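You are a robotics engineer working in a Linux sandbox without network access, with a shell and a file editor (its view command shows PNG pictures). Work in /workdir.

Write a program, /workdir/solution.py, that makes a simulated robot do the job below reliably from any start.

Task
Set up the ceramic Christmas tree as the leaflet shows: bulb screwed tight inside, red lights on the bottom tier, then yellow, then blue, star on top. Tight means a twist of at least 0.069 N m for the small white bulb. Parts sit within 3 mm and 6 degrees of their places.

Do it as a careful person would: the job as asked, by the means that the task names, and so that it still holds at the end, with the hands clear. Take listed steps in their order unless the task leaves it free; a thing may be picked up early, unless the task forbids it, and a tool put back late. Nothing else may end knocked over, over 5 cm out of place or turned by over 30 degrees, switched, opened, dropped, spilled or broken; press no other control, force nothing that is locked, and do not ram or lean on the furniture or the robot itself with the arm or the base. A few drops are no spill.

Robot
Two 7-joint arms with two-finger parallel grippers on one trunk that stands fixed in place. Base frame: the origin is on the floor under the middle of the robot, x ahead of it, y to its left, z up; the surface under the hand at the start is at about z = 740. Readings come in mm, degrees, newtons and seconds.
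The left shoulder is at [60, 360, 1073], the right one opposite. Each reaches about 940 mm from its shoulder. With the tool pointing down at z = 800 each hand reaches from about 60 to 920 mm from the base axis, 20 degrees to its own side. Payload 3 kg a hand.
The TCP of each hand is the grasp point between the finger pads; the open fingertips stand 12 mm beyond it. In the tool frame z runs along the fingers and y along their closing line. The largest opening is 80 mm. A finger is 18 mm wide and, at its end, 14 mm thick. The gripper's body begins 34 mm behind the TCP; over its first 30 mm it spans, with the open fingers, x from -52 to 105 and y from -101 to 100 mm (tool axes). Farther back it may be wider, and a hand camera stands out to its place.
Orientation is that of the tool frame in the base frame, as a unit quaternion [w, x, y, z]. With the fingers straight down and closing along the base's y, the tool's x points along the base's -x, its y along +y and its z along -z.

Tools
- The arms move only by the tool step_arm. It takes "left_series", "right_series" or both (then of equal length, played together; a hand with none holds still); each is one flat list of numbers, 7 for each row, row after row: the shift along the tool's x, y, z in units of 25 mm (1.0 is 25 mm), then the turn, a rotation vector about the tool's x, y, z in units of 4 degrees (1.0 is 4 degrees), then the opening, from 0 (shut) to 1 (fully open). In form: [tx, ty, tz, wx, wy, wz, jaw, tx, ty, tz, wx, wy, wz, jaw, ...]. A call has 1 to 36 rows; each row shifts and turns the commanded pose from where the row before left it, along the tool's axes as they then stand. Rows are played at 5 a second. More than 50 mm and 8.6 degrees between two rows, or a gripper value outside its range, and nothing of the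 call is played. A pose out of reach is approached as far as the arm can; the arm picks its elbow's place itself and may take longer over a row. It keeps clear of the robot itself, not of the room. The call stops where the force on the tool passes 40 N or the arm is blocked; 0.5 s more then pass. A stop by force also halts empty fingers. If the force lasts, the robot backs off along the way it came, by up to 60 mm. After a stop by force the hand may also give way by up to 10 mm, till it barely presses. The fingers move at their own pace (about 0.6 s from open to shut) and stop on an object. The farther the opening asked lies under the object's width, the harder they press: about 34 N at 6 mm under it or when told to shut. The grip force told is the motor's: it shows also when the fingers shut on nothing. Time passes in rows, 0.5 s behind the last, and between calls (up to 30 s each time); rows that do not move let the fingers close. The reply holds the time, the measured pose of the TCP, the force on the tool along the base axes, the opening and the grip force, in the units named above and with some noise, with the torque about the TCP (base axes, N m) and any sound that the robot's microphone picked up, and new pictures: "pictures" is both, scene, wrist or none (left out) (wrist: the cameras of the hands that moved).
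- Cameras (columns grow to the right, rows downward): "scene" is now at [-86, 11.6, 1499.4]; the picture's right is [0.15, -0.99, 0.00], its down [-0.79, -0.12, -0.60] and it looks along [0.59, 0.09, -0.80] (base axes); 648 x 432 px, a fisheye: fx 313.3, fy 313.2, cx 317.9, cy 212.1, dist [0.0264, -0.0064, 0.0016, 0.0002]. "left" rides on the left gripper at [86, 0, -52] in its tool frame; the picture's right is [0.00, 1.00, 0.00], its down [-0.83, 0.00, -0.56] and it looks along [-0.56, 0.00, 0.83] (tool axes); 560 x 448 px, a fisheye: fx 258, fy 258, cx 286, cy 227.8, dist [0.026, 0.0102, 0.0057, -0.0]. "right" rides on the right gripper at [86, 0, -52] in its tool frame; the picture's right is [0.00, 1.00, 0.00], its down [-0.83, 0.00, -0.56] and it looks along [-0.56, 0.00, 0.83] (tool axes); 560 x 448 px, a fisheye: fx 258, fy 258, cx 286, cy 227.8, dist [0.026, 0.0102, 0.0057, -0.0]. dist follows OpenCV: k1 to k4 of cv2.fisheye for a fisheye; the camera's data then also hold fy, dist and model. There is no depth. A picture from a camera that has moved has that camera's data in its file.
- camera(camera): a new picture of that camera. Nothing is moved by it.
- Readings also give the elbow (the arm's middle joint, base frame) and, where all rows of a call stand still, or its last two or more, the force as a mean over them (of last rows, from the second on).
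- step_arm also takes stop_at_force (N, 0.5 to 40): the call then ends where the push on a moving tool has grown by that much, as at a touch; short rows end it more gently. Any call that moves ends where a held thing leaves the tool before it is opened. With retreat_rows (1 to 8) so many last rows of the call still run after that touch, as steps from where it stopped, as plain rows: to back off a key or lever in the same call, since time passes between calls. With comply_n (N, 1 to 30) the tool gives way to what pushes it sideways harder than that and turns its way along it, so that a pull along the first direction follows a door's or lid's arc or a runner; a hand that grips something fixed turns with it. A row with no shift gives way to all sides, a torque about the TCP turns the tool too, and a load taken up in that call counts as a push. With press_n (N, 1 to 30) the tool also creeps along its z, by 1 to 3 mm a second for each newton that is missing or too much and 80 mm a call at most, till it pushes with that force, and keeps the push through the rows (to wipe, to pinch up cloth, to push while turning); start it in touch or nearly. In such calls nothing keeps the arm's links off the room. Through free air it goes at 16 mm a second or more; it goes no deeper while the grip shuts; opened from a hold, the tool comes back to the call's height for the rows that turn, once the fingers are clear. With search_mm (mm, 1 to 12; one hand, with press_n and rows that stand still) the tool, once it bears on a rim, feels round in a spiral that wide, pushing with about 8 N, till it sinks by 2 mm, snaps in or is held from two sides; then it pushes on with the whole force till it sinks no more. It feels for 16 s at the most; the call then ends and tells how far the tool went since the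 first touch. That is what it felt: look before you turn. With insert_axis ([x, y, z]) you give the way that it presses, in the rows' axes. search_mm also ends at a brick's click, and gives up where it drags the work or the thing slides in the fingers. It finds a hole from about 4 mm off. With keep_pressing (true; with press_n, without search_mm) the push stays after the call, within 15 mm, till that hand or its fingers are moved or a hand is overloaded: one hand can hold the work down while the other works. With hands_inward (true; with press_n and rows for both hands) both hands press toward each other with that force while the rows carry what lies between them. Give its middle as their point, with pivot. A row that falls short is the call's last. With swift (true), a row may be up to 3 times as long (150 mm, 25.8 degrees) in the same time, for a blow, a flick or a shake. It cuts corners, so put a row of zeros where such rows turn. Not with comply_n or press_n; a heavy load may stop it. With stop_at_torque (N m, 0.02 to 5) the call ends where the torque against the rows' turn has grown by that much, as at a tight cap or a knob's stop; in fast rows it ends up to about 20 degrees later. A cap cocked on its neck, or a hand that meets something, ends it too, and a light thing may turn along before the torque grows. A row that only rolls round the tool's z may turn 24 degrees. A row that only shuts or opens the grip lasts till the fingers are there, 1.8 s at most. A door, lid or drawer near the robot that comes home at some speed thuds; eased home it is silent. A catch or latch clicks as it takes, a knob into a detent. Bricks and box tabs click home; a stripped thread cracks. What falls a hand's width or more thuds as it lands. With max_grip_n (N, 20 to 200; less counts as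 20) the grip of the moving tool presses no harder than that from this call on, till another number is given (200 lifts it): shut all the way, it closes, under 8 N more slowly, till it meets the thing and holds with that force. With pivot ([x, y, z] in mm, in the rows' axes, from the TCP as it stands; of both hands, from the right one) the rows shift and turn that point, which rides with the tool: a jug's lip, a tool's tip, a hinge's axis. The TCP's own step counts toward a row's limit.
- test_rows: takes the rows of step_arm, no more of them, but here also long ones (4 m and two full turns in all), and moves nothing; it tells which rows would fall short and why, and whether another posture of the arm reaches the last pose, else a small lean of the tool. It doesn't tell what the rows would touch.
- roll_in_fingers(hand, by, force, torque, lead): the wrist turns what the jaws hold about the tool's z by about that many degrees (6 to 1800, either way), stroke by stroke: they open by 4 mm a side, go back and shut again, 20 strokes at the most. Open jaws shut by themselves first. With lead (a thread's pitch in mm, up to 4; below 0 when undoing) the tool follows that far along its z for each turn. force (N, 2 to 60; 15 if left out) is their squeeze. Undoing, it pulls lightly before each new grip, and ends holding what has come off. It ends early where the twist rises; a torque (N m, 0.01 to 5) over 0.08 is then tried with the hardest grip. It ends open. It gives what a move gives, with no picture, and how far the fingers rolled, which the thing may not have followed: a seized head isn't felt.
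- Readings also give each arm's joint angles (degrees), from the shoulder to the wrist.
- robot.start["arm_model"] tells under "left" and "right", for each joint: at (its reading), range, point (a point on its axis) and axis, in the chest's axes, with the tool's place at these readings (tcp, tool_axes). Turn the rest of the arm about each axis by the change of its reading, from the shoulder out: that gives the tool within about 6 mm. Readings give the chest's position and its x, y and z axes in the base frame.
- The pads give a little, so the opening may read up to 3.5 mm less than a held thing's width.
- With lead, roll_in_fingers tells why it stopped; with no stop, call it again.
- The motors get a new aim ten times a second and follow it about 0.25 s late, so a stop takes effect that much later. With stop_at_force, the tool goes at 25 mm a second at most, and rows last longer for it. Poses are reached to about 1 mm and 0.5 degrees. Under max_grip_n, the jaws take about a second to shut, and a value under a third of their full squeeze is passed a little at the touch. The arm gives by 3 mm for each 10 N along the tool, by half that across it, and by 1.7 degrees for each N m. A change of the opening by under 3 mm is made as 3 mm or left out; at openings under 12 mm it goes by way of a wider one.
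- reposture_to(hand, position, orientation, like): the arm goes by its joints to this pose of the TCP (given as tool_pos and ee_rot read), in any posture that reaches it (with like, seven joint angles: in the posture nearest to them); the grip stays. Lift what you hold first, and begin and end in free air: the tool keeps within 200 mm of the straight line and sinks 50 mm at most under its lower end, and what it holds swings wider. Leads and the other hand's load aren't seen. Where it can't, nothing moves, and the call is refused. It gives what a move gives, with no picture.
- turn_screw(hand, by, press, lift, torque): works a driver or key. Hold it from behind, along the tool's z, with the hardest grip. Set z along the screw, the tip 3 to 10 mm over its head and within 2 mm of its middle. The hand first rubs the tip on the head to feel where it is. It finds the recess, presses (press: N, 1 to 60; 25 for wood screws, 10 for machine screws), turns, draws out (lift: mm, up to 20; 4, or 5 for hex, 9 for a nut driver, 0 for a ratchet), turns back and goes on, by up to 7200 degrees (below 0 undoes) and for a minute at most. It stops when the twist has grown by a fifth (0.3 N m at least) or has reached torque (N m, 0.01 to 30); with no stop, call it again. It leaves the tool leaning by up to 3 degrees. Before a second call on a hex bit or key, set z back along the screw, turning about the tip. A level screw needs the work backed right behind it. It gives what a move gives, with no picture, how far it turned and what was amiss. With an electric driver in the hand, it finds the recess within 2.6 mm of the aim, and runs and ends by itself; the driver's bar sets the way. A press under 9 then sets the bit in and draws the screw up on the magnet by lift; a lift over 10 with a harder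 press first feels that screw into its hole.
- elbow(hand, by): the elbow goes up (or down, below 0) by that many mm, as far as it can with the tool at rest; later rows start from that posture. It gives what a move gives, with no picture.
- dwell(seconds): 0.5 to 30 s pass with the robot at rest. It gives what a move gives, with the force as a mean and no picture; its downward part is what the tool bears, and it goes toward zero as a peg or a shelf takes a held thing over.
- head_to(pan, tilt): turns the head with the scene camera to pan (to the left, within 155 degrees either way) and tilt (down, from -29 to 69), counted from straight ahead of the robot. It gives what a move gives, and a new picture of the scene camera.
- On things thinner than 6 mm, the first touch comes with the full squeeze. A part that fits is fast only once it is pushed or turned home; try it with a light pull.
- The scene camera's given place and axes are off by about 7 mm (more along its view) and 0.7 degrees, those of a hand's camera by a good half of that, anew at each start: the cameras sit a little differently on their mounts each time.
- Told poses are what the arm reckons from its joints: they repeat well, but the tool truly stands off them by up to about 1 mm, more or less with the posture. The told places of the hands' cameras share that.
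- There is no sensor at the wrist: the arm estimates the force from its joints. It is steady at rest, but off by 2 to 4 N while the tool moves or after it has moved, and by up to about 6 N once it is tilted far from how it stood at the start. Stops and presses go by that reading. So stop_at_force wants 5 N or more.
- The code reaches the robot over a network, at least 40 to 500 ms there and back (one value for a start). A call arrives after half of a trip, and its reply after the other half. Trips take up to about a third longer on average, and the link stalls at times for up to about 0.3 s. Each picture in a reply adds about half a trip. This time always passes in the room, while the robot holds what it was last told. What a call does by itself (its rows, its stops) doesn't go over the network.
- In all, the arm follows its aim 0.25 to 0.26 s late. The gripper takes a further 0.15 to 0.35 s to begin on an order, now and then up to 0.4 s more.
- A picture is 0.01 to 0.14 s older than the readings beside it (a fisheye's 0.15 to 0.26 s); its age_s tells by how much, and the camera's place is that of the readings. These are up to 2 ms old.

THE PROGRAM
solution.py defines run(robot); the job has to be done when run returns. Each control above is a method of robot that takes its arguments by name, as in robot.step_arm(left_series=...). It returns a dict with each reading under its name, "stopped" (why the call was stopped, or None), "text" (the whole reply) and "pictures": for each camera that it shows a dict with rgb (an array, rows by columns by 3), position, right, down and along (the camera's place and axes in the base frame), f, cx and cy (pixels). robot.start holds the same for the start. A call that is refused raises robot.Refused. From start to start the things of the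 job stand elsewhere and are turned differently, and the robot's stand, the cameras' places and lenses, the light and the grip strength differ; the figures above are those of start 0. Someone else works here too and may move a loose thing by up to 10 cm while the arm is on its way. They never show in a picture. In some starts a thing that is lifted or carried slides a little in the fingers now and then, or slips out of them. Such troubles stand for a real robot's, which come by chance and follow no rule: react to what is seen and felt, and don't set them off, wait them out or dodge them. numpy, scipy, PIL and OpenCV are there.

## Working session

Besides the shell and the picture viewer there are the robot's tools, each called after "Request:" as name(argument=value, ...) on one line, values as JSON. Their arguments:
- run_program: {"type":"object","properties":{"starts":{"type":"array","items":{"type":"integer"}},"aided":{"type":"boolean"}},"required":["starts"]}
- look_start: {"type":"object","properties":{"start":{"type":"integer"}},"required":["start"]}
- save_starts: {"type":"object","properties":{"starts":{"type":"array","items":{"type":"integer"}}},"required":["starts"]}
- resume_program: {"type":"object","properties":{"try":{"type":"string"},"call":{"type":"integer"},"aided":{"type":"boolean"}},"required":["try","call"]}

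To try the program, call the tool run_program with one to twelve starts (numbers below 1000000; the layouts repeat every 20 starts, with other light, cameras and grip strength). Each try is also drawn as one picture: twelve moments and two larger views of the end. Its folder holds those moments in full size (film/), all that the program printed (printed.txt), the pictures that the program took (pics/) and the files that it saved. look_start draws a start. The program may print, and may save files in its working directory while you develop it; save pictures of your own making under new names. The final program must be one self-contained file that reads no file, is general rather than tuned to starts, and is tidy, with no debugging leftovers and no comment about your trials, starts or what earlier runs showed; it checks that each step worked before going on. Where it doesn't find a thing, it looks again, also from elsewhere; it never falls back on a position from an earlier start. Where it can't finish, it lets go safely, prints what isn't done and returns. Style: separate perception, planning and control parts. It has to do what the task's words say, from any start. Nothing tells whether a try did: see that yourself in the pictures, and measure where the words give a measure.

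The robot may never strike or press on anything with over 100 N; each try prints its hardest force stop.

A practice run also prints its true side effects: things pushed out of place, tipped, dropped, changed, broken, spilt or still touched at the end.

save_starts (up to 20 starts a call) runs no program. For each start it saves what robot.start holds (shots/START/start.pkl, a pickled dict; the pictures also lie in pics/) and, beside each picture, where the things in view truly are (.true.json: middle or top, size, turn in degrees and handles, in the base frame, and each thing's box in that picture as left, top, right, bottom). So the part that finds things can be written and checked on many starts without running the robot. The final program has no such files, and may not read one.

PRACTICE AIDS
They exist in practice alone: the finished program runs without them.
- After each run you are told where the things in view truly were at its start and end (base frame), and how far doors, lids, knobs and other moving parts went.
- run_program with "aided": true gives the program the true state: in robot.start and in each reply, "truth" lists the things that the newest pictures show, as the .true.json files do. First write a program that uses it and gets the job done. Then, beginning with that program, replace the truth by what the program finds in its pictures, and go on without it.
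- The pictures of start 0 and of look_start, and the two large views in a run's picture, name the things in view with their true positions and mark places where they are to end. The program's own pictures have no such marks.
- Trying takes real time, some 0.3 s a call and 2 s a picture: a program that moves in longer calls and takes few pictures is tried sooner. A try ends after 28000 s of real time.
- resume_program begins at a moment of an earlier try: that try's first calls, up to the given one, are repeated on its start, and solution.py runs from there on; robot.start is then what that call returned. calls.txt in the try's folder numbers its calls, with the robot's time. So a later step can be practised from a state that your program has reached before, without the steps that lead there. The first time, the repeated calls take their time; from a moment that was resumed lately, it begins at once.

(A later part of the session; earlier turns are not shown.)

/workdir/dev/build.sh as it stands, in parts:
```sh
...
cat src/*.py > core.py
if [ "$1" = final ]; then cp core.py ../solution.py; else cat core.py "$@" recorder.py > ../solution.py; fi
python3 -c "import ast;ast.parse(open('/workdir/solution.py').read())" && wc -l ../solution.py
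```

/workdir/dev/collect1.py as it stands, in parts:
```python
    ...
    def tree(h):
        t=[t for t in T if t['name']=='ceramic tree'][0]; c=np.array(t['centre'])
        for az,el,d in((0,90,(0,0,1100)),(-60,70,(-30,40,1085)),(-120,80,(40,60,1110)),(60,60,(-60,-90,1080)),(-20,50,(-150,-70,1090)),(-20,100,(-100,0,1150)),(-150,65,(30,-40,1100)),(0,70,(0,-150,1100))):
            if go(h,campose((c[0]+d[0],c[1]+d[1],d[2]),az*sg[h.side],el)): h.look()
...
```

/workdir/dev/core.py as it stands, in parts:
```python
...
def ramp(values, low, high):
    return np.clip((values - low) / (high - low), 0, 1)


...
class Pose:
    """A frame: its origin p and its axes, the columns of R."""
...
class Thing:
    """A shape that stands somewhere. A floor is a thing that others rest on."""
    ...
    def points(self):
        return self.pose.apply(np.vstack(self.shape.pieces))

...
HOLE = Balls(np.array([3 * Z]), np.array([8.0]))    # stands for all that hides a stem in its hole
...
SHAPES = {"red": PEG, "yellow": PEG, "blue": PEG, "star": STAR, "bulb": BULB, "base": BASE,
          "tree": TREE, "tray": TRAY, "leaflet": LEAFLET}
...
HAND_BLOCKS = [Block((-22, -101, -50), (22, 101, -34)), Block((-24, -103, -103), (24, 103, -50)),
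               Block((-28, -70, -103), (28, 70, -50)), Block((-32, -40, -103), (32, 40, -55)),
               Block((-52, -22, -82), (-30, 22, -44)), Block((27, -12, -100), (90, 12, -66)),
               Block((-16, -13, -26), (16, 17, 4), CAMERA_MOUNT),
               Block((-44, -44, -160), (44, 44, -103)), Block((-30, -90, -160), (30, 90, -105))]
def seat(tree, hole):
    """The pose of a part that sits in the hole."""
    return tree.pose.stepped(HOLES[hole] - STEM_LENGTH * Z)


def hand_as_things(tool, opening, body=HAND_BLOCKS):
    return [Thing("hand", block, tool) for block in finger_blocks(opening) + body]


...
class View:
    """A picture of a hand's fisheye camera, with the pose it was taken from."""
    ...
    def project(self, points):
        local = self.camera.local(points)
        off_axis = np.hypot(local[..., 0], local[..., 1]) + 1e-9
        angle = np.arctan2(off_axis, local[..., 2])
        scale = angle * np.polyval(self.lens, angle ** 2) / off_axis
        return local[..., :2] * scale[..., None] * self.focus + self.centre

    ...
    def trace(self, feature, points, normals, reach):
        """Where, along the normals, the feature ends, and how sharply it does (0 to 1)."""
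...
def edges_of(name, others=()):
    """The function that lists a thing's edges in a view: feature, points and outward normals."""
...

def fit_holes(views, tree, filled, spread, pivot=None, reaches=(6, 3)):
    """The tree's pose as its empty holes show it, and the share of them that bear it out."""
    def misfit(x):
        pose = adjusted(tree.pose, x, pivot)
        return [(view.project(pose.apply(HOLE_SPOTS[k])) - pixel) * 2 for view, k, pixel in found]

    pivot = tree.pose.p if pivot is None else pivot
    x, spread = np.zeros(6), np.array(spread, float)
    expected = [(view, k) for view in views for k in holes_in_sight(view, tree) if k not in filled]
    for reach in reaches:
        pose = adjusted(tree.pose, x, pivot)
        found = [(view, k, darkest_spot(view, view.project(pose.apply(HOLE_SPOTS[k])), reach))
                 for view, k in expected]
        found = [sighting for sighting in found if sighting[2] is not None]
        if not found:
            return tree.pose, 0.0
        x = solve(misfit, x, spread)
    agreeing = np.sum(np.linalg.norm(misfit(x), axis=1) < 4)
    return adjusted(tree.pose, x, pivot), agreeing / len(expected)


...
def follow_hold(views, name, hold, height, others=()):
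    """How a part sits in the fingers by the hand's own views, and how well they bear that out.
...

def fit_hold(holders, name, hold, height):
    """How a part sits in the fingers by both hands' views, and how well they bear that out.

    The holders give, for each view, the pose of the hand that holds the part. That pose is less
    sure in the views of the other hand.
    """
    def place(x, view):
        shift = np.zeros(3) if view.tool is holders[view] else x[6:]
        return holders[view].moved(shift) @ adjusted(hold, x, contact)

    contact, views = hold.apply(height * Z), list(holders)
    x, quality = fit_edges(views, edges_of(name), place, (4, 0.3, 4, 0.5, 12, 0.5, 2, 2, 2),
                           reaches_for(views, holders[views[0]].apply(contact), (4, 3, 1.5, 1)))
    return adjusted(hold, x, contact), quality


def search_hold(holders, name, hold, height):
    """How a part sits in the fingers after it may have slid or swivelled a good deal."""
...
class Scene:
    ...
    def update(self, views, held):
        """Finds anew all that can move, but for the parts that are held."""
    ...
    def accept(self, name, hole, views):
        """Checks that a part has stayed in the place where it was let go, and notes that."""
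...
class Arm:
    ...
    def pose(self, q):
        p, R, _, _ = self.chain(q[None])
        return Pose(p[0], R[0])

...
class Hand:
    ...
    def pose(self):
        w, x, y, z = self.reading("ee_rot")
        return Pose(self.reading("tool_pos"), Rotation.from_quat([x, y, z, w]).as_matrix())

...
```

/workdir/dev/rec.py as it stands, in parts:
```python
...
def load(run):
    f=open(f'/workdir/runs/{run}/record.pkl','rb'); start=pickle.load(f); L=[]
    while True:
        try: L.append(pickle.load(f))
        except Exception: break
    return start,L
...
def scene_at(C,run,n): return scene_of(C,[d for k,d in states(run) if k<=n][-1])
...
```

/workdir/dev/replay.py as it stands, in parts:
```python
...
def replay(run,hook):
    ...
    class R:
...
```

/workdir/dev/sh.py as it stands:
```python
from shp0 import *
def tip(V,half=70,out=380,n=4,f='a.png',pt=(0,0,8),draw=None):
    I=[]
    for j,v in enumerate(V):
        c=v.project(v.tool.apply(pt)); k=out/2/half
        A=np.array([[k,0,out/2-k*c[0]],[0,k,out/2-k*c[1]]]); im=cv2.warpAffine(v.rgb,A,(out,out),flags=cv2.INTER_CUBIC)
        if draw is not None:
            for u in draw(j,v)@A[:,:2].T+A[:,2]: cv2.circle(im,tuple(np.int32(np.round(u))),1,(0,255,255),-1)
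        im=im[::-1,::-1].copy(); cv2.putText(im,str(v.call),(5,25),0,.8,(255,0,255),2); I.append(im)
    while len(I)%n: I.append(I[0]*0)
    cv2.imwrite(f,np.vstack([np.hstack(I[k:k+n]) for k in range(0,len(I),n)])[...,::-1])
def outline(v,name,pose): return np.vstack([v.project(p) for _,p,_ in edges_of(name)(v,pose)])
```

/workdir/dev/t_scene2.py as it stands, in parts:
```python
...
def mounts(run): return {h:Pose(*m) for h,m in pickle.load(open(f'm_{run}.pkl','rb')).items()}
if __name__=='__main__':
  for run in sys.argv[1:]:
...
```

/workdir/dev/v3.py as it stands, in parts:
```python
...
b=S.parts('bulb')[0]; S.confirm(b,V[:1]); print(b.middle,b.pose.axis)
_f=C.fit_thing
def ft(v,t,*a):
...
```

View /workdir/dev/a.png

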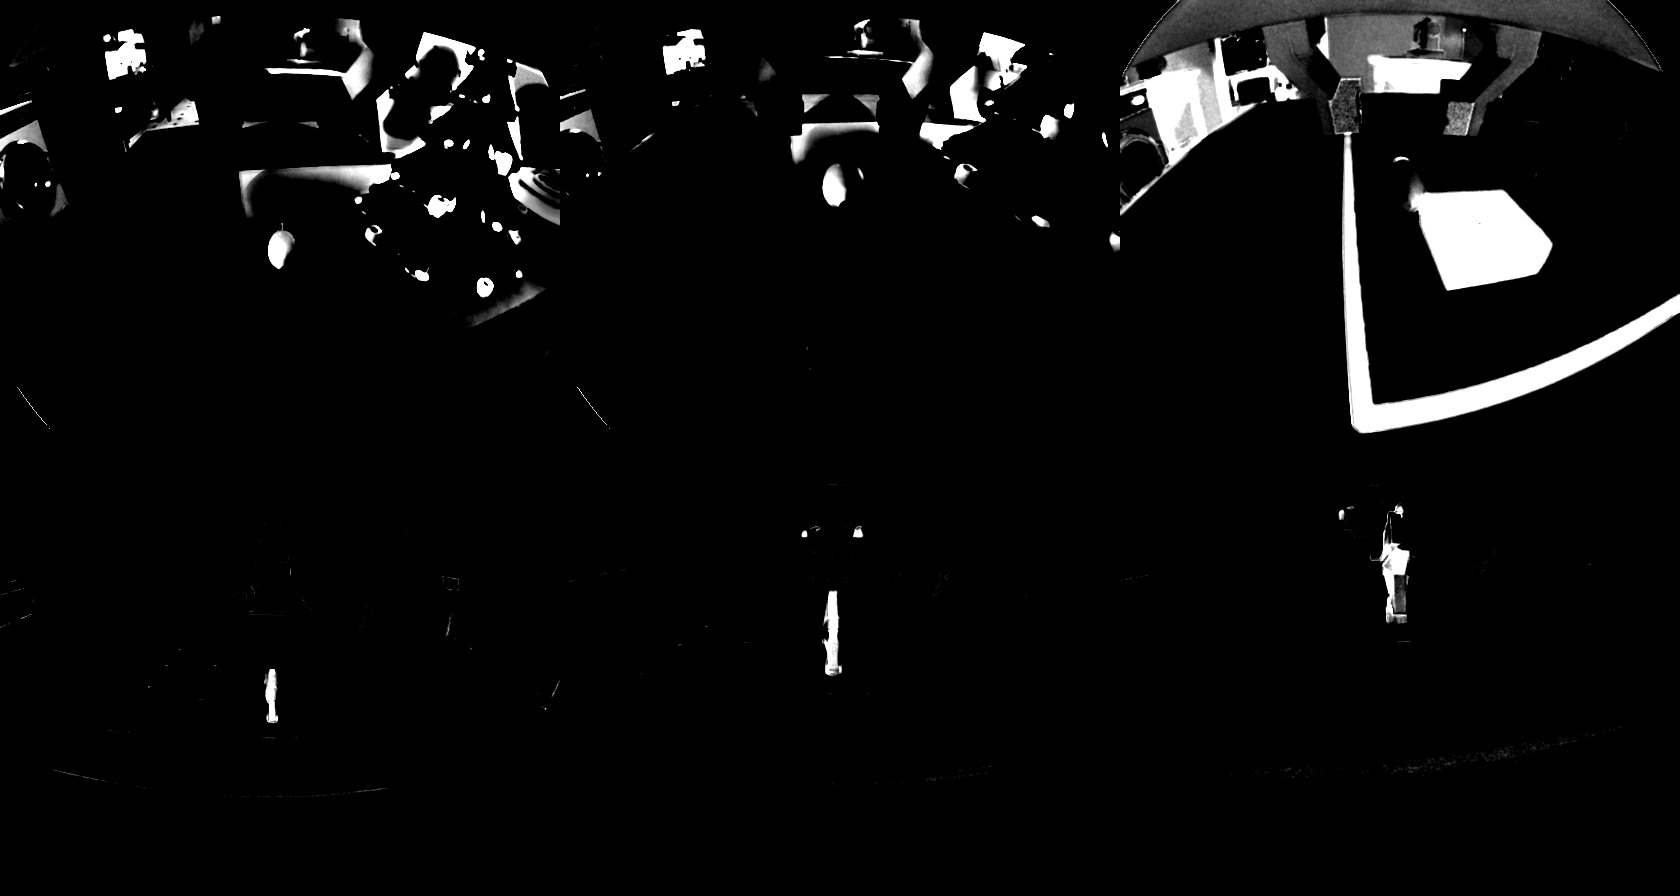

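```bash
cd /workdir/dev; cat replay.py dump.py t_d.py recorder.py; ls -la ../runs/028_start50 | head -20; ls ../runs | tr '\n' ' '; df -h /workdir | tail -1
```

```text
"""Replays a recorded run through its own program and pickles perception calls."""
import sys,types,pickle,numpy as np,functools
from rec import load,unpack
def replay(run,hook):
    src=open(f'/workdir/runs/{run}/solution.py').read().split('# ---- development only')[0]
    M=types.ModuleType('old'); sys.modules['old']=M; exec(src,M.__dict__)
    st,L=load(run)
    class Done(BaseException): pass
    class R:
        class Refused(Exception): pass
        start=unpack(st); n=0; last=None
        def __getattr__(s,tool):
            def call(**k):
                if s.n>=len(L): raise Done
                t,kk,r,_=L[s.n]; s.n+=1
                if t!=tool: print('diverged',s.n,t,tool); raise Done
                if isinstance(r,str): raise s.Refused(r)
                r=unpack(r)
                if r['pictures']: s.last=r
                return r
            return call
    robot=R(); hook(M,robot)
    try: M.run(robot)
    except Done: pass
def wrap(owner,name,before=None,after=None):
    f=getattr(owner,name)
    @functools.wraps(f)
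    def g(*a,**k):
        m=before(*a,**k) if before else None
        r=f(*a,**k)
        if after: after(r,m,*a,**k)
        return r
    setattr(owner,name,g)
from replay import *
for run in sys.argv[1:]:
  out=[]
  def hook(M,robot):
    pp=lambda p:(p.p.copy(),p.R.copy())
    def tag(r,m,*a,**k): r.call=robot.n
    wrap(M.Hand,'look',after=tag)
    def rec(kind):
        def before(s,t,views): return dict(kind=kind,name=t.name,calls=[v.call for v in views],prior=pp(t.pose),filled=set(s.filled),tree=pp(s.tree.pose))
        def after(r,m,s,t,views): out.append(dict(m,post=pp(t.pose)))
        return dict(before=before,after=after)
    for k in('confirm','refind','refine'): wrap(M.Scene,k,**rec(k))
    def before(s,hand,place,roll): return dict(kind='push',name=hand.load.name,n=robot.n,place=pp(place),hold=pp(hand.hold),tool=pp(M.tool_for(place,roll,hand.hold)),side=hand.side,g=M.GRIPS[hand.load.name].index(hand.grip))
    wrap(M.Crew,'push_in',before,lambda r,m,*a:out.append(dict(m,ok=r)))
  replay(run,hook); pickle.dump(out,open(f'dump_{run}.pkl','wb'))
from shp0 import *
for run in ('019_start20','019_start22'):
  st,L=load(run); D=pickle.load(open(f'dump_{run}.pkl','rb')); acc=[]; last=None
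  for d in D:
    if d['kind']=='refind' and d['name'] in BULK:
        V=at(C,run,d['calls'],L); S=scene_at(C,run,d['calls'][0]); P=Pose(*d['prior']); c=P.apply(BULK[d['name']]*Z)
        T=[t for t in V[-1].reply['truth'] if d['name'] in t['name']]
        if not T: continue
        t=min(T,key=lambda t:np.linalg.norm(c-t['centre']))
        acc=acc+V if last==t['centre'] else V; last=t['centre']
        s='%d %s tt%d'%(d['calls'][0],d['name'],t['tilt'])
        for W in ([V] if len(acc)==2 else [V,acc]):
            pose,q=S.identify(W,d['name'],c); s+=' | n%d e%s t%.0f q%.2f'%(len(W),(Thing(0,SHAPES[d['name']],pose).middle-t['centre']).round(1),pose.tilt,q)
        print(s,'was t%.0f'%Pose(*d['post']).tilt,flush=True)


# ---- development only: records every call
import pickle, sys, time, traceback
_run = run
def _pack(reply):
    r = dict(reply)
    r["pictures"] = {k: dict(p, rgb=cv2.imencode(".png", np.ascontiguousarray(p["rgb"]))[1]) for k, p in (reply.get("pictures") or {}).items()}
    return r
class _Recorder:
    def __init__(s, robot):
        s._r, s.start, s.Refused = robot, robot.start, robot.Refused
        s._f = open("record.pkl", "wb"); pickle.dump(_pack(robot.start), s._f); s._n = 0
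    def __getattr__(s, tool):
        def call(**k):
            stack = []; f = sys._getframe(1)
            while f and len(stack) < 12: stack.append(f.f_code.co_name); f = f.f_back
            try: reply = getattr(s._r, tool)(**k)
            except s._r.Refused as e:
                pickle.dump((tool, k, str(e), stack), s._f); s._f.flush(); raise
            pickle.dump((tool, k, _pack(reply), stack), s._f); s._f.flush()
            return reply
        return call
def run(robot):
    t = time.time(); c = time.process_time()
    try: _run(_Recorder(robot))
    except Exception: print(traceback.format_exc()[-1500:])
    print("real %.0f s, cpu %.0f s" % (time.time() - t, time.process_time() - c))
total 81836
drwxr-xr-x  4 agent agent     4096 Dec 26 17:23 .
drwxr-xr-x 54 agent agent     4096 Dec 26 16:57 ..
-rw-r--r--  1 agent agent    17970 Jan  1  1970 calls.txt
drwxr-xr-x  2 agent agent     4096 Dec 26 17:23 film
-rw-r--r--  1 agent agent  1596910 Jan  1  1970 film.png
-rw-r--r--  1 agent agent    14913 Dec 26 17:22 log.txt
drwxr-xr-x  2 agent agent    20480 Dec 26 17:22 pics
-rw-r--r--  1 agent agent      238 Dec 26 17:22 printed.txt
-rw-r--r--  1 agent agent 81848236 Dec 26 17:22 record.pkl
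-rw-r--r--  1 agent agent   106521 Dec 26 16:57 solution.py
-rw-r--r--  1 agent agent   155403 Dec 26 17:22 states.jsonl
002_start1 003_start0 004_start0 005_start0 006_start0 007_start0 008_start0 009_start0 010_start0 011_start0 012_start0 013_start0 013_start11 013_start14 013_start17 013_start6 014_start20 014_start21 015_start22 015_start23 015_start26 015_start30 015_start31 015_start32 015_start33 015_start34 015_start36 015_start37 016_start20 016_start21 017_start20 017_start21 018_start20 019_start20 019_start22 020_start22 021_start22 022_start22 023_start22 024_start22 025_start22 026_start22 026_start38 027_start24 027_start25 027_start27 027_start28 027_start29 027_start35 027_start39 028_start50 028_start58 /dev/vda        252G  3.8G   78G   5% /
```

```bash
cd /workdir/dev; cat > cases.py <<'EOF'

# ---- development only: notes the perception calls
def _note_cases(G, count, path):
    import pickle, functools
    f = open(path, "wb")
    pp = lambda p: (p.p.copy(), p.R.copy())
    vv = lambda views: [(v.call, v.opening) for v in views]
    def wrap(owner, name, describe):
        g = owner[name] if isinstance(owner, dict) else getattr(owner, name)
        @functools.wraps(g)
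        def h(*a, **k):
            pickle.dump(dict(describe(*a, **k), kind=name, n=count()), f); f.flush()
            return g(*a, **k)
        owner.__setitem__(name, h) if isinstance(owner, dict) else setattr(owner, name, h)
    look = G["Hand"].look
    def tagged(*a, **k):
        v = look(*a, **k); v.call = count(); return v
    G["Hand"].look = tagged
    state = lambda s: dict(filled=set(s.filled), tree=pp(s.tree.pose), base=pp(s.base.pose), bulb_in=s.bulb_in)
    for k in ("confirm", "refind", "refine"):
        wrap(G["Scene"], k, lambda s, t, views: dict(state(s), name=t.name, views=vv(views), prior=pp(t.pose)))
    wrap(G["Scene"], "accept", lambda s, name, hole, views: dict(state(s), name=name, hole=hole, views=vv(views)))
    wrap(G, "follow_hold", lambda views, name, hold, height, others=(): dict(name=name, views=vv(views), prior=pp(hold), height=height, hole=[pp(o.pose) for o in others]))
    wrap(G, "search_hold", lambda holders, name, hold, height: dict(name=name, views=vv(holders), prior=pp(hold), height=height))
EOF
cat > dump.py <<'EOF'
from replay import *
exec(open('cases.py').read())
for run in sys.argv[1:]:
    replay(run,lambda M,robot:_note_cases(M.__dict__,lambda:robot.n,f'/workdir/runs/{run}/cases.pkl'))
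EOF
python3 - <<'EOF'
s=open('/workdir/dev/recorder.py').read()
s=s.replace('''            stack = []; f''','''            _N[0] += 1; stack = []; f''').replace("_run = run\n","_run = run; _N = [0]\n")
s+='''_note_cases(globals(), lambda: _N[0], "cases.pkl")\n'''
open('/workdir/dev/recorder.py','w').write(s)
EOF
sed -i 's/"\$@" recorder.py/"$@" cases.py recorder.py/' build.sh; cat build.sh
export OMP_NUM_THREADS=1 OPENBLAS_NUM_THREADS=1
(python3 dump.py 028_start50 026_start38 019_start22 > o1.txt 2>&1 &  python3 dump.py 026_start22 019_start20 028_start58 > o2.txt 2>&1; wait); cat o1.txt o2.txt; ls -la ../runs/*/cases.pkl
```

```text
#!/bin/bash
# build.sh [final | extra files...]
cd /workdir/dev
cat src/*.py > core.py
if [ "$1" = final ]; then cp core.py ../solution.py; else cat core.py "$@" cases.py recorder.py > ../solution.py; fi
python3 -c "import ast;ast.parse(open('/workdir/solution.py').read())" && wc -l ../solution.py
Looking again: the star part has moved.
Looking again: the star part has moved.
Looking again: the star part has moved.
Looking again: the star part has moved.
Looking again: the star part has moved.
Looking again: no hand can take a red part.
Looking again: no hand can take a red part.
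Looking again: no hand can take a red part.
Looking again: no hand can take a red part.
Looking again: no hand can take a red part.
Looking again: reposture_to was refused: it found no way there; nothing moved.
Looking again: the blue part slipped out of the fingers.
Looking again: the tree is not where it was.
Looking again: the tree's holes are not to be seen.
Looking again: the left arm didn't arrive: None.
Looking again: the left arm didn't arrive: None.
Looking again: the left arm didn't arrive: None.
diverged 719 step_arm reposture_to
Looking again: the blue part doesn't go in.
Looking again: the blue part doesn't go in.
Looking again: the bulb part is not where it was.
Looking again: the bulb part is not where it was.
Looking again: the bulb part is not where it was.
Looking again: the bulb part is not where it was.
Looking again: the bulb part is not where it was.
-rw-r--r-- 1 agent agent 108922 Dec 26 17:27 ../runs/019_start20/cases.pkl
-rw-r--r-- 1 agent agent  82690 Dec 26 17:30 ../runs/019_start22/cases.pkl
-rw-r--r-- 1 agent agent  88318 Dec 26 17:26 ../runs/026_start22/cases.pkl
-rw-r--r-- 1 agent agent  39216 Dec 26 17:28 ../runs/026_start38/cases.pkl
-rw-r--r-- 1 agent agent  87079 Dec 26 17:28 ../runs/028_start50/cases.pkl
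-rw-r--r-- 1 agent agent  12801 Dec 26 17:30 ../runs/028_start58/cases.pkl
```

```bash
cd /workdir/dev; cat > t_reg.py <<'EOF'
"""t_reg.py names kinds runs... : reruns noted perception calls with the current code."""
from sh import *
import os,time
def cases(run):
    f=open(f'/workdir/runs/{run}/cases.pkl','rb'); out=[]
    while True:
        try: out.append(pickle.load(f))
        except Exception: return out
ALLRUNS=sorted(p.split('/')[-2] for p in glob.glob('/workdir/runs/*/cases.pkl'))
Q=[]
def spy():
    for n in('fit_thing','fit_holes','fit_hold','identify'):
        def mk(f):
            def g(*a,**k): r=f(*a,**k); Q.append(r[1]); return r
            return g
        setattr(C,n,mk(getattr(C,n)))
def setup(run,d,L):
    V=at(C,run,[c for c,_ in d['views']],L)
    for v,(_,o) in zip(V,d['views']): v.opening=o; v.screens=hand_as_things(v.tool,o,HAND_BLOCKS[:1])
    S=scene_at(C,run,d['n'])
    if 'tree' in d: S.tree.pose,S.base.pose,S.filled,S.bulb_in=Pose(*d['tree']),Pose(*d['base']),set(d['filled']),d['bulb_in']
    return V,S
def err(v,t):
    T=[x for x in v.reply.get('truth',[]) if {'tree':'ceramic'}.get(t.name,t.name) in x['name']]
    if not T: return np.full(3,np.nan),-1
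    x=min(T,key=lambda x:np.linalg.norm(t.middle-x['centre'])); return t.middle-x['centre'],x['tilt']
def one(run,d,L):
    V,S=setup(run,d,L); k,n=d['kind'],d['name']; fail=''; Q.append(-1)
    try:
        if k in('confirm','refind','refine'):
            t={'tree':S.tree,'base':S.base}.get(n) or Thing(n,SHAPES[n],None); t.pose=Pose(*d['prior']); getattr(S,k)(t,V)
        elif k=='accept': t=Thing(n,SHAPES[n],seat(S.tree,d['hole']) if n!='bulb' else S.base.pose); S.accept(n,d['hole'],V)
        elif k=='follow_hold':
            h,q=C.follow_hold(V,n,Pose(*d['prior']),d['height'],[Thing('hole',HOLE,Pose(*p)) for p in d['hole']]); Q.append(q); t=Thing(n,SHAPES[n],V[-1].tool@h)
            fail='slid%.1f'%np.linalg.norm(h.p-d['prior'][0])*bool(np.linalg.norm(h.p-d['prior'][0])>2.5)+' hole'*bool(d['hole'])
        else:
            H={}
            for own,o in zip(V[::2],V[1::2]): o.screens+=own.screens; H.update({own:own.tool,o:own.tool})
            t=Thing(n,SHAPES[n],V[-2].tool@Pose(*d['prior'])); t.pose=V[-2].tool@C.search_hold(H,n,Pose(*d['prior']),d['height'])
    except Setback as e: fail='FAIL'
    e,tt=err(V[-1],t); return dict(run=run,n=d['n'],kind=k,name=n,q=Q[-1],e=e,tilt=t.pose.tilt,tt=tt,fail=fail,V=V,t=t)
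def line(r): return '%s %d %s %s q%.2f e%s t%.0f/%d %s'%(r['run'][1:3]+'_'+r['run'][9:],r['n'],r['kind'],r['name'],r['q'],r['e'].round(1),r['tilt'],r['tt'],r['fail'])
def sweep(names,kinds,runs):
    R=[]
    for run in runs or ALLRUNS:
        L=load(run)[1]
        for d in cases(run):
            if (names=='all' or d['name'] in names) and (kinds=='all' or d['kind'] in kinds.split(',')): r=one(run,d,L); r.pop('V'); R.append(r)
    return R
def report(R,limit=2.5):
    for key in sorted({(r['name'],r['kind']) for r in R}):
        g=[r for r in R if (r['name'],r['kind'])==key]; q=np.array([r['q'] for r in g]); e=np.array([np.linalg.norm(r['e']) for r in g])
        print('%-7s%-12s n%3d q min %.2f 10%% %.2f med %.2f | e med %.2f 90%% %.2f max %.1f | fail %d'%(*key,len(g),q.min(),np.percentile(q,10),np.median(q),np.nanmedian(e),np.nanpercentile(e,90),np.nanmax(e),sum(r['fail']=='FAIL' for r in g)))
    if limit:
        for r in R:
            if r['fail']=='FAIL' or 0<=r['q']<0.55 or (r['kind']=='refind' and np.linalg.norm(r['e'])>limit): print('   ',line(r))
if __name__=='__main__':
    spy(); report(sweep(sys.argv[1],sys.argv[2],sys.argv[3:]))
EOF
export OMP_NUM_THREADS=1 OPENBLAS_NUM_THREADS=1
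(python3 t_reg.py yellow,star,bulb all > o1.txt 2>&1 & python3 t_reg.py red,blue,tree,base all > o2.txt 2>&1; wait); cat o1.txt o2.txt | grep -v Warn
```

```text
bulb   accept       n  5 q min -1.00 10% -1.00 med -1.00 | e med 32.27 90% 32.36 max 32.4 | fail 0
bulb   confirm      n 18 q min 0.56 10% 0.62 med 0.96 | e med 2.74 90% 9.08 max 9.6 | fail 5
bulb   follow_hold  n 10 q min 0.53 10% 0.53 med 0.88 | e med 1.78 90% 4.39 max 4.5 | fail 0
bulb   refind       n 15 q min 0.53 10% 0.60 med 0.81 | e med 1.68 90% 7.87 max 8.0 | fail 0
bulb   refine       n  7 q min 0.90 10% 0.90 med 0.96 | e med 1.16 90% 2.14 max 2.6 | fail 0
star   accept       n  2 q min 0.73 10% 0.75 med 0.82 | e med 0.99 90% 1.21 max 1.3 | fail 0
star   confirm      n  7 q min 0.45 10% 0.56 med 0.72 | e med 3.42 90% 6.43 max 8.6 | fail 0
star   follow_hold  n  4 q min 0.68 10% 0.68 med 0.69 | e med 0.99 90% 1.44 max 1.6 | fail 0
star   refind       n  7 q min 0.68 10% 0.70 med 0.73 | e med 1.70 90% 2.27 max 2.4 | fail 0
star   refine       n  7 q min 0.29 10% 0.32 med 0.39 | e med 1.79 90% 2.30 max 2.4 | fail 5
yellow accept       n 16 q min 0.65 10% 0.75 med 0.90 | e med 1.04 90% 1.50 max 2.0 | fail 0
yellow confirm      n 37 q min 0.59 10% 0.81 med 0.93 | e med 1.47 90% 5.10 max 6.3 | fail 0
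yellow follow_hold  n 36 q min 0.45 10% 0.61 med 0.80 | e med 1.37 90% 2.62 max 3.3 | fail 0
yellow refind       n 41 q min 0.83 10% 0.87 med 0.95 | e med 1.46 90% 2.12 max 2.4 | fail 0
yellow refine       n 20 q min 0.62 10% 0.74 med 0.80 | e med 1.24 90% 2.93 max 3.2 | fail 0
yellow search_hold  n  4 q min 0.55 10% 0.60 med 0.74 | e med 1.05 90% 1.46 max 1.5 | fail 0
    19_20 49 refind bulb q0.75 e[-0.5 -3.1  0.6] t90/90 
    19_20 60 follow_hold bulb q0.53 e[-1.1 -0.4  1.5] t3/1 
    19_22 456 follow_hold yellow q0.45 e[-0.1  0.1  0.2] t0/1  hole
    26_22 567 confirm star q0.45 e[ 0.6 -2.7 -1.2] t1/0 
    26_22 571 refine star q0.50 e[ 0.2 -1.7 -0.4] t1/0 
    28_50 62 follow_hold bulb q0.53 e[-0.5  0.1  1.6] t2/1 
    28_50 550 refine star q0.39 e[-1.3  0.8 -0.2] t1/0 FAIL
    28_50 623 refine star q0.29 e[-1.4  1.5 -0.4] t2/0 FAIL
    28_50 659 refine star q0.34 e[-1.3  1.  -0.4] t1/0 FAIL
    28_50 732 refine star q0.42 e[-0.8  0.2 -0.5] t0/0 FAIL
    28_50 805 refine star q0.33 e[-1.5  1.8 -0.6] t1/0 FAIL
    28_58 50 refind bulb q0.61 e[-7.8  0.5 -0.2] t90/90 
    28_58 77 confirm bulb q0.56 e[-8.9  1.4 -0.1] t90/90 FAIL
    28_58 109 refind bulb q0.53 e[-7.2  0.3  0. ] t89/90 
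    28_58 116 confirm bulb q0.64 e[-9.5  1.5  0.2] t89/90 FAIL
    28_58 148 refind bulb q0.61 e[-8.   0.2 -0. ] t89/90 
    28_58 155 confirm bulb q0.62 e[-8.8  1.6  0.1] t90/90 FAIL
    28_58 187 refind bulb q0.60 e[-7.9  0.1 -0.1] t90/90 
    28_58 194 confirm bulb q0.62 e[-8.6  1.5  0.1] t90/90 FAIL
    28_58 226 refind bulb q0.60 e[-7.5  0.4 -0.1] t89/90 
    28_58 233 confirm bulb q0.62 e[-9.1  1.6  0. ] t90/90 FAIL
base   refind       n 15 q min 0.68 10% 0.76 med 0.97 | e med 0.95 90% 1.38 max 1.5 | fail 0
blue   accept       n  9 q min 0.75 10% 0.75 med 0.83 | e med 1.11 90% 1.41 max 1.5 | fail 1
blue   confirm      n 17 q min 0.86 10% 0.94 med 1.00 | e med 1.36 90% 3.24 max 4.9 | fail 0
blue   follow_hold  n 28 q min 0.64 10% 0.75 med 0.93 | e med 0.83 90% 1.65 max 2.1 | fail 0
blue   refind       n 23 q min 0.88 10% 0.91 med 1.04 | e med 1.05 90% 1.59 max 2.2 | fail 0
blue   refine       n 17 q min 0.71 10% 0.75 med 0.95 | e med 0.90 90% 1.89 max 2.8 | fail 0
blue   search_hold  n  9 q min 0.67 10% 0.77 med 0.91 | e med 0.80 90% 1.60 max 1.7 | fail 0
red    accept       n 24 q min 0.94 10% 0.97 med 1.00 | e med 0.97 90% 1.31 max 1.6 | fail 1
red    confirm      n 32 q min 0.59 10% 0.97 med 1.00 | e med 1.16 90% 2.16 max 2.8 | fail 0
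red    follow_hold  n 53 q min 0.31 10% 0.64 med 0.94 | e med 1.13 90% 1.77 max 2.2 | fail 0
red    refind       n 39 q min 0.88 10% 0.95 med 1.02 | e med 1.00 90% 1.79 max 2.4 | fail 0
red    refine       n 31 q min 0.76 10% 0.82 med 0.95 | e med 0.90 90% 1.77 max 2.5 | fail 0
red    search_hold  n  4 q min 0.91 10% 0.91 med 0.93 | e med 0.51 90% 0.68 max 0.7 | fail 0
tree   refind       n106 q min 0.00 10% 0.78 med 1.00 | e med 2.51 90% 3.31 max 30.6 | fail 1
    19_20 106 refind tree q0.82 e[-1.2  2.9  1.2] t0/0 
    19_20 107 refind tree q0.86 e[-1.1  2.9  1.8] t0/0 
    19_20 118 refind tree q0.82 e[0.7 2.6 1.8] t0/0 
    19_20 163 accept red q0.94 e[ 0.2 -0.1 -1.1] t0/0 FAIL
    19_20 206 refind tree q1.00 e[-0.8  2.9  0.8] t0/0 
    19_20 229 refind tree q0.75 e[-0.3  2.3  1.3] t0/0 
    19_20 251 refind tree q0.79 e[0.6 2.6 1.7] t0/0 
    19_20 453 refind tree q0.75 e[0.6 2.8 0.9] t0/0 
    19_20 512 refind tree q1.00 e[0.6 2.5 1.2] t0/0 
    19_20 535 refind tree q1.00 e[0.8 2.9 1.2] t0/0 
    19_20 558 refind tree q1.00 e[1.1 3.  1.1] t0/0 
    19_20 582 refind tree q1.00 e[0.7 2.8 1.1] t0/0 
    19_20 630 refind tree q1.00 e[0.8 2.6 1.1] t0/0 
    19_20 653 refind tree q1.00 e[-0.   2.6  0.9] t0/0 
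    19_20 660 accept blue q0.75 e[-0.5  0.9  0.9] t0/0 FAIL
    19_22 160 refind tree q0.91 e[-2.8  0.3  1.6] t0/0 
    19_22 161 refind tree q0.90 e[-2.8  0.4  1.7] t0/0 
    19_22 172 refind tree q0.90 e[-2.6  1.4  1.7] t0/0 
    19_22 188 refind tree q1.00 e[-2.5  1.7  1.5] t0/0 
    19_22 245 refind tree q1.00 e[-2.3  0.4  1.6] t0/0 
    19_22 246 refind tree q0.94 e[-2.3  0.6  1.7] t0/0 
    19_22 257 refind tree q0.89 e[-2.  -0.4  2. ] t0/0 
    19_22 277 refind tree q0.78 e[-2.6 -0.4  1.3] t0/0 
    19_22 409 refind tree q1.00 e[-2.4  0.3  1.5] t0/0 
    19_22 453 refind tree q0.80 e[-2.5 -0.1  1.5] t0/0 
    19_22 476 refind tree q1.00 e[-2.6 -0.2  1.5] t0/0 
    19_22 551 refind tree q1.00 e[-2.  -0.9  1.4] t0/0 
    19_22 574 refind tree q1.00 e[-1.8 -1.1  1.4] t0/0 
    19_22 656 refind tree q0.00 e[-29.9  -5.8  -2.8] t0/9 FAIL
    26_22 167 refind tree q0.91 e[-2.6  0.3  1.6] t0/0 
    26_22 168 refind tree q0.90 e[-2.7  0.4  1.8] t0/0 
    26_22 179 refind tree q0.86 e[-2.5  0.8  2. ] t0/0 
    26_22 196 refind tree q1.00 e[-3.1  1.   1.3] t0/0 
    26_22 244 refind tree q1.00 e[-2.4  0.2  1. ] t0/0 
    26_22 299 refind tree q0.90 e[-2.1  1.3  1.3] t0/0 
    26_22 362 refind tree q0.80 e[-1.7  1.4  1.5] t0/0 
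    26_22 468 refind tree q1.00 e[-1.7  1.3  1.6] t0/0 
    26_22 492 refind tree q1.00 e[-1.7  0.9  1.6] t0/0 
    26_22 556 refind tree q1.00 e[-2.4 -0.9  1.5] t0/0 
    26_38 192 refind tree q0.83 e[2.1 2.  1.4] t0/0 
    26_38 205 refind tree q1.00 e[2.2 1.1 1. ] t0/0 
    26_38 311 refind tree q1.00 e[2.4 0.  0.9] t0/0 
    28_50 87 refind tree q0.92 e[-2.2  0.4  1.4] t0/0 
    28_50 88 refind tree q0.83 e[-2.1  0.7  1.7] t0/0 
    28_50 99 refind tree q0.87 e[-2.4  0.6  1.7] t0/0 
    28_50 116 refind tree q1.00 e[-2.8  0.2  1.2] t0/0 
    28_50 147 refind tree q1.00 e[-3.2  0.3  1.1] t0/0 
    28_50 150 follow_hold red q0.31 e[-0.6 -0.5  0.4] t0/0  hole
    28_50 174 refind tree q1.00 e[-2.6  0.4  1. ] t0/0 
    28_50 177 follow_hold red q0.47 e[-0.4  0.2  0.9] t0/1  hole
    28_50 198 refind tree q0.75 e[-2.8 -0.1  0.9] t0/0 
    28_50 270 refind tree q1.00 e[-2.4 -0.7  0.9] t0/0 
    28_50 387 refind tree q1.00 e[-1.7 -2.8  1.1] t0/0 
    28_50 388 refind tree q1.00 e[-1.2 -2.   1.2] t0/0 
    28_50 492 refind tree q1.00 e[ 1.8 -1.7  0.9] t0/0 
    28_50 503 refind tree q1.00 e[ 1.3 -2.1  0.8] t0/0 
    28_50 504 refind tree q1.00 e[ 1.7 -2.   0.9] t0/0 
```

```bash
cd /workdir/dev; cat > t_show.py <<'EOF'
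"""t_show.py run:n[:kind] ... : draws the last view of these cases"""
from t_reg import *
spy(); I=[]
def crop(v,t,others=(),out=380,size=34):
    c=v.project(t.middle); half=max(size,0.75*np.ptp(t.points(),axis=0).max())*258/np.linalg.norm(v.camera.p-t.middle); k=out/2/half
    A=np.array([[k,0,out/2-k*c[0]],[0,k,out/2-k*c[1]]]); im=cv2.warpAffine(v.rgb,A,(out,out),flags=cv2.INTER_CUBIC)
    im=np.uint8(255*(im/255.)**0.75)
    for f,p,nn in edges_of(t.name,others)(v,t.pose):
        if len(p):
            found,sh=v.trace(f,p,nn,2)
            for u,w,s in zip(v.project(p)@A[:,:2].T+A[:,2],found@A[:,:2].T+A[:,2],sh):
                cv2.circle(im,tuple(np.int32(np.round(u))),2,(0,255,255) if s>0.3 and np.linalg.norm(u-w)<1.25*k else (255,0,255),-1)
    return im[::-1,::-1].copy()
if __name__=='__main__':
  for a in sys.argv[1:]:
    run,n,*kind=a.split(':'); run='0%s_start%s'%tuple(run.split('_')); L=load(run)[1]
    d=[d for d in cases(run) if d['n']==int(n) and (not kind or d['kind']==kind[0])][-1]; r=one(run,d,L); print(line(r))
    im=crop(r['V'][-1],r['t'],[Thing('hole',HOLE,Pose(*p)) for p in d['hole']] if isinstance(d.get('hole'),list) else ()); cv2.putText(im,a,(5,25),0,.7,(255,255,255),2); I.append(im)
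  n=min(4,len(I))
  while len(I)%n: I.append(I[0]*0)
  cv2.imwrite('a.png',np.vstack([np.hstack(I[k:k+n]) for k in range(0,len(I),n)])[...,::-1])
EOF
python3 t_show.py 28_50:150 28_50:177 19_22:456 19_20:60 28_50:62 26_22:571 28_50:550 28_50:547
```

```text
28_50 150 follow_hold red q0.31 e[-0.6 -0.5  0.4] t0/0  hole
28_50 177 follow_hold red q0.47 e[-0.4  0.2  0.9] t0/1  hole
19_22 456 follow_hold yellow q0.45 e[-0.1  0.1  0.2] t0/1  hole
19_20 60 follow_hold bulb q0.53 e[-1.1 -0.4  1.5] t3/1 
28_50 62 follow_hold bulb q0.53 e[-0.5  0.1  1.6] t2/1 
26_22 571 refine star q0.50 e[ 0.2 -1.7 -0.4] t1/0 
28_50 550 refine star q0.39 e[-1.3  0.8 -0.2] t1/0 FAIL
28_50 547 refind star q0.73 e[-1.3  0.8 -0.2] t1/0 
```

View /workdir/dev/a.png

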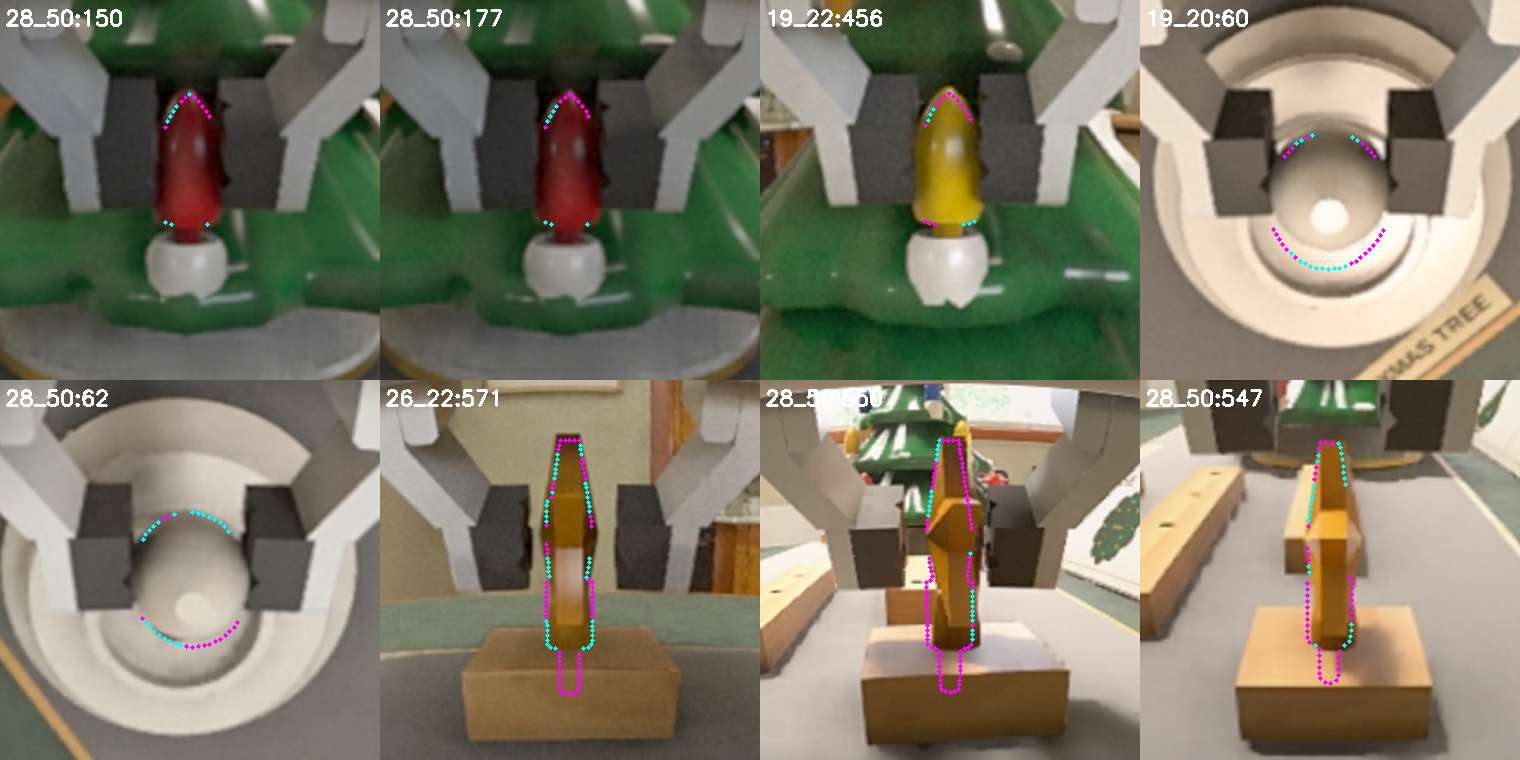

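```bash
cd /workdir/dev; cat > t_var.py <<'EOF'
from t_reg import *
spy(); var=sys.argv[1]
_fm=C.feature_map
def fm(rgb,name):
    if not name.endswith(' edge'): return _fm(rgb,name)
    name=name[:-5]; base=_fm(rgb,name)
    red,green,blue=np.log(cv2.GaussianBlur(np.float32(rgb),(0,0),0.6)+8).transpose(2,0,1); warm,cold=red-green,blue-green
    k=float(var)
    if name=='red': return base+k*ramp(warm,0.1,0.5)
    if name=='blue': return base+k*ramp(cold,0.0,0.25)
    if name=='gold': return base+k*ramp(-cold,0.35,0.85)*ramp(warm,-0.15,0.05)
    return base
C.feature_map=fm
_tr=C.View.trace
C.View.trace=lambda s,f,*a:_tr(s,f+' edge' if f in('red','blue','gold') else f,*a)
report(sweep('red,yellow,blue,star','confirm,refine,follow_hold,accept,search_hold',[r for r in ALLRUNS if r!='019_start20']),0)
EOF
export OMP_NUM_THREADS=1 OPENBLAS_NUM_THREADS=1
(python3 t_var.py 0 > o1.txt 2>&1 & python3 t_var.py 0.7 > o2.txt 2>&1; wait); paste -d'\n' o1.txt o2.txt | grep -v Warn
```

```text
blue   accept       n  6 q min 0.75 10% 0.77 med 0.85 | e med 0.92 90% 1.13 max 1.1 | fail 0
blue   accept       n  6 q min 0.75 10% 0.77 med 0.84 | e med 0.92 90% 1.13 max 1.1 | fail 1
blue   confirm      n 13 q min 0.86 10% 0.92 med 1.00 | e med 1.42 90% 4.26 max 4.9 | fail 0
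blue   confirm      n 13 q min 0.69 10% 0.84 med 1.00 | e med 1.31 90% 4.43 max 5.3 | fail 0
blue   follow_hold  n 14 q min 0.72 10% 0.74 med 0.90 | e med 0.82 90% 1.57 max 2.0 | fail 0
blue   follow_hold  n 14 q min 0.60 10% 0.69 med 0.92 | e med 0.90 90% 1.75 max 2.0 | fail 0
blue   refine       n 13 q min 0.71 10% 0.74 med 0.98 | e med 0.66 90% 2.15 max 2.8 | fail 0
blue   refine       n 13 q min 0.69 10% 0.77 med 0.99 | e med 0.86 90% 1.65 max 1.9 | fail 0
blue   search_hold  n  1 q min 0.94 10% 0.94 med 0.94 | e med 0.36 90% 0.36 max 0.4 | fail 0
blue   search_hold  n  1 q min 0.93 10% 0.93 med 0.93 | e med 0.29 90% 0.29 max 0.3 | fail 0
red    accept       n 19 q min 0.97 10% 0.97 med 1.00 | e med 0.97 90% 1.29 max 1.6 | fail 0
red    accept       n 19 q min 0.95 10% 0.97 med 1.00 | e med 0.97 90% 1.29 max 1.6 | fail 1
red    confirm      n 27 q min 0.59 10% 0.97 med 1.00 | e med 1.15 90% 2.08 max 2.2 | fail 0
red    confirm      n 27 q min 0.49 10% 0.98 med 1.00 | e med 1.09 90% 1.87 max 2.2 | fail 0
red    follow_hold  n 43 q min 0.31 10% 0.62 med 0.94 | e med 1.04 90% 1.55 max 2.2 | fail 0
red    follow_hold  n 43 q min 0.59 10% 0.67 med 0.93 | e med 1.11 90% 1.64 max 2.2 | fail 0
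red    refine       n 26 q min 0.76 10% 0.81 med 0.95 | e med 0.82 90% 1.59 max 1.9 | fail 0
red    refine       n 26 q min 0.77 10% 0.86 med 0.96 | e med 0.77 90% 1.40 max 1.8 | fail 0
red    search_hold  n  4 q min 0.91 10% 0.91 med 0.93 | e med 0.51 90% 0.68 max 0.7 | fail 0
red    search_hold  n  4 q min 0.86 10% 0.86 med 0.90 | e med 0.69 90% 0.97 max 1.0 | fail 0
star   accept       n  1 q min 0.91 10% 0.91 med 0.91 | e med 0.71 90% 0.71 max 0.7 | fail 0
star   accept       n  1 q min 0.80 10% 0.80 med 0.80 | e med 0.71 90% 0.71 max 0.7 | fail 1
star   confirm      n  6 q min 0.45 10% 0.54 med 0.70 | e med 3.35 90% 4.72 max 5.0 | fail 0
star   confirm      n  6 q min 0.41 10% 0.53 med 0.76 | e med 4.50 90% 5.08 max 5.3 | fail 0
star   follow_hold  n  2 q min 0.69 10% 0.71 med 0.79 | e med 1.32 90% 1.57 max 1.6 | fail 0
star   follow_hold  n  2 q min 0.86 10% 0.87 med 0.90 | e med 1.16 90% 1.25 max 1.3 | fail 0
star   refine       n  6 q min 0.29 10% 0.31 med 0.36 | e med 1.74 90% 2.30 max 2.4 | fail 5
star   refine       n  6 q min 0.44 10% 0.45 med 0.50 | e med 1.93 90% 2.40 max 2.4 | fail 3
yellow accept       n 12 q min 0.65 10% 0.76 med 0.91 | e med 1.07 90% 1.56 max 2.0 | fail 0
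yellow accept       n 12 q min 0.70 10% 0.76 med 0.93 | e med 1.07 90% 1.56 max 2.0 | fail 0
yellow confirm      n 16 q min 0.80 10% 0.81 med 0.93 | e med 1.45 90% 4.02 max 5.3 | fail 0
yellow confirm      n 16 q min 0.72 10% 0.79 med 0.91 | e med 1.40 90% 3.99 max 5.9 | fail 0
yellow follow_hold  n 27 q min 0.45 10% 0.60 med 0.80 | e med 1.29 90% 2.68 max 3.3 | fail 0
yellow follow_hold  n 27 q min 0.40 10% 0.68 med 0.82 | e med 1.28 90% 2.63 max 3.2 | fail 0
yellow refine       n 15 q min 0.62 10% 0.70 med 0.79 | e med 1.38 90% 2.95 max 3.2 | fail 0
yellow refine       n 15 q min 0.68 10% 0.76 med 0.82 | e med 1.31 90% 2.61 max 2.9 | fail 0
yellow search_hold  n  3 q min 0.55 10% 0.59 med 0.72 | e med 0.80 90% 1.38 max 1.5 | fail 0
yellow search_hold  n  3 q min 0.53 10% 0.58 med 0.76 | e med 0.77 90% 1.42 max 1.6 | fail 0
```

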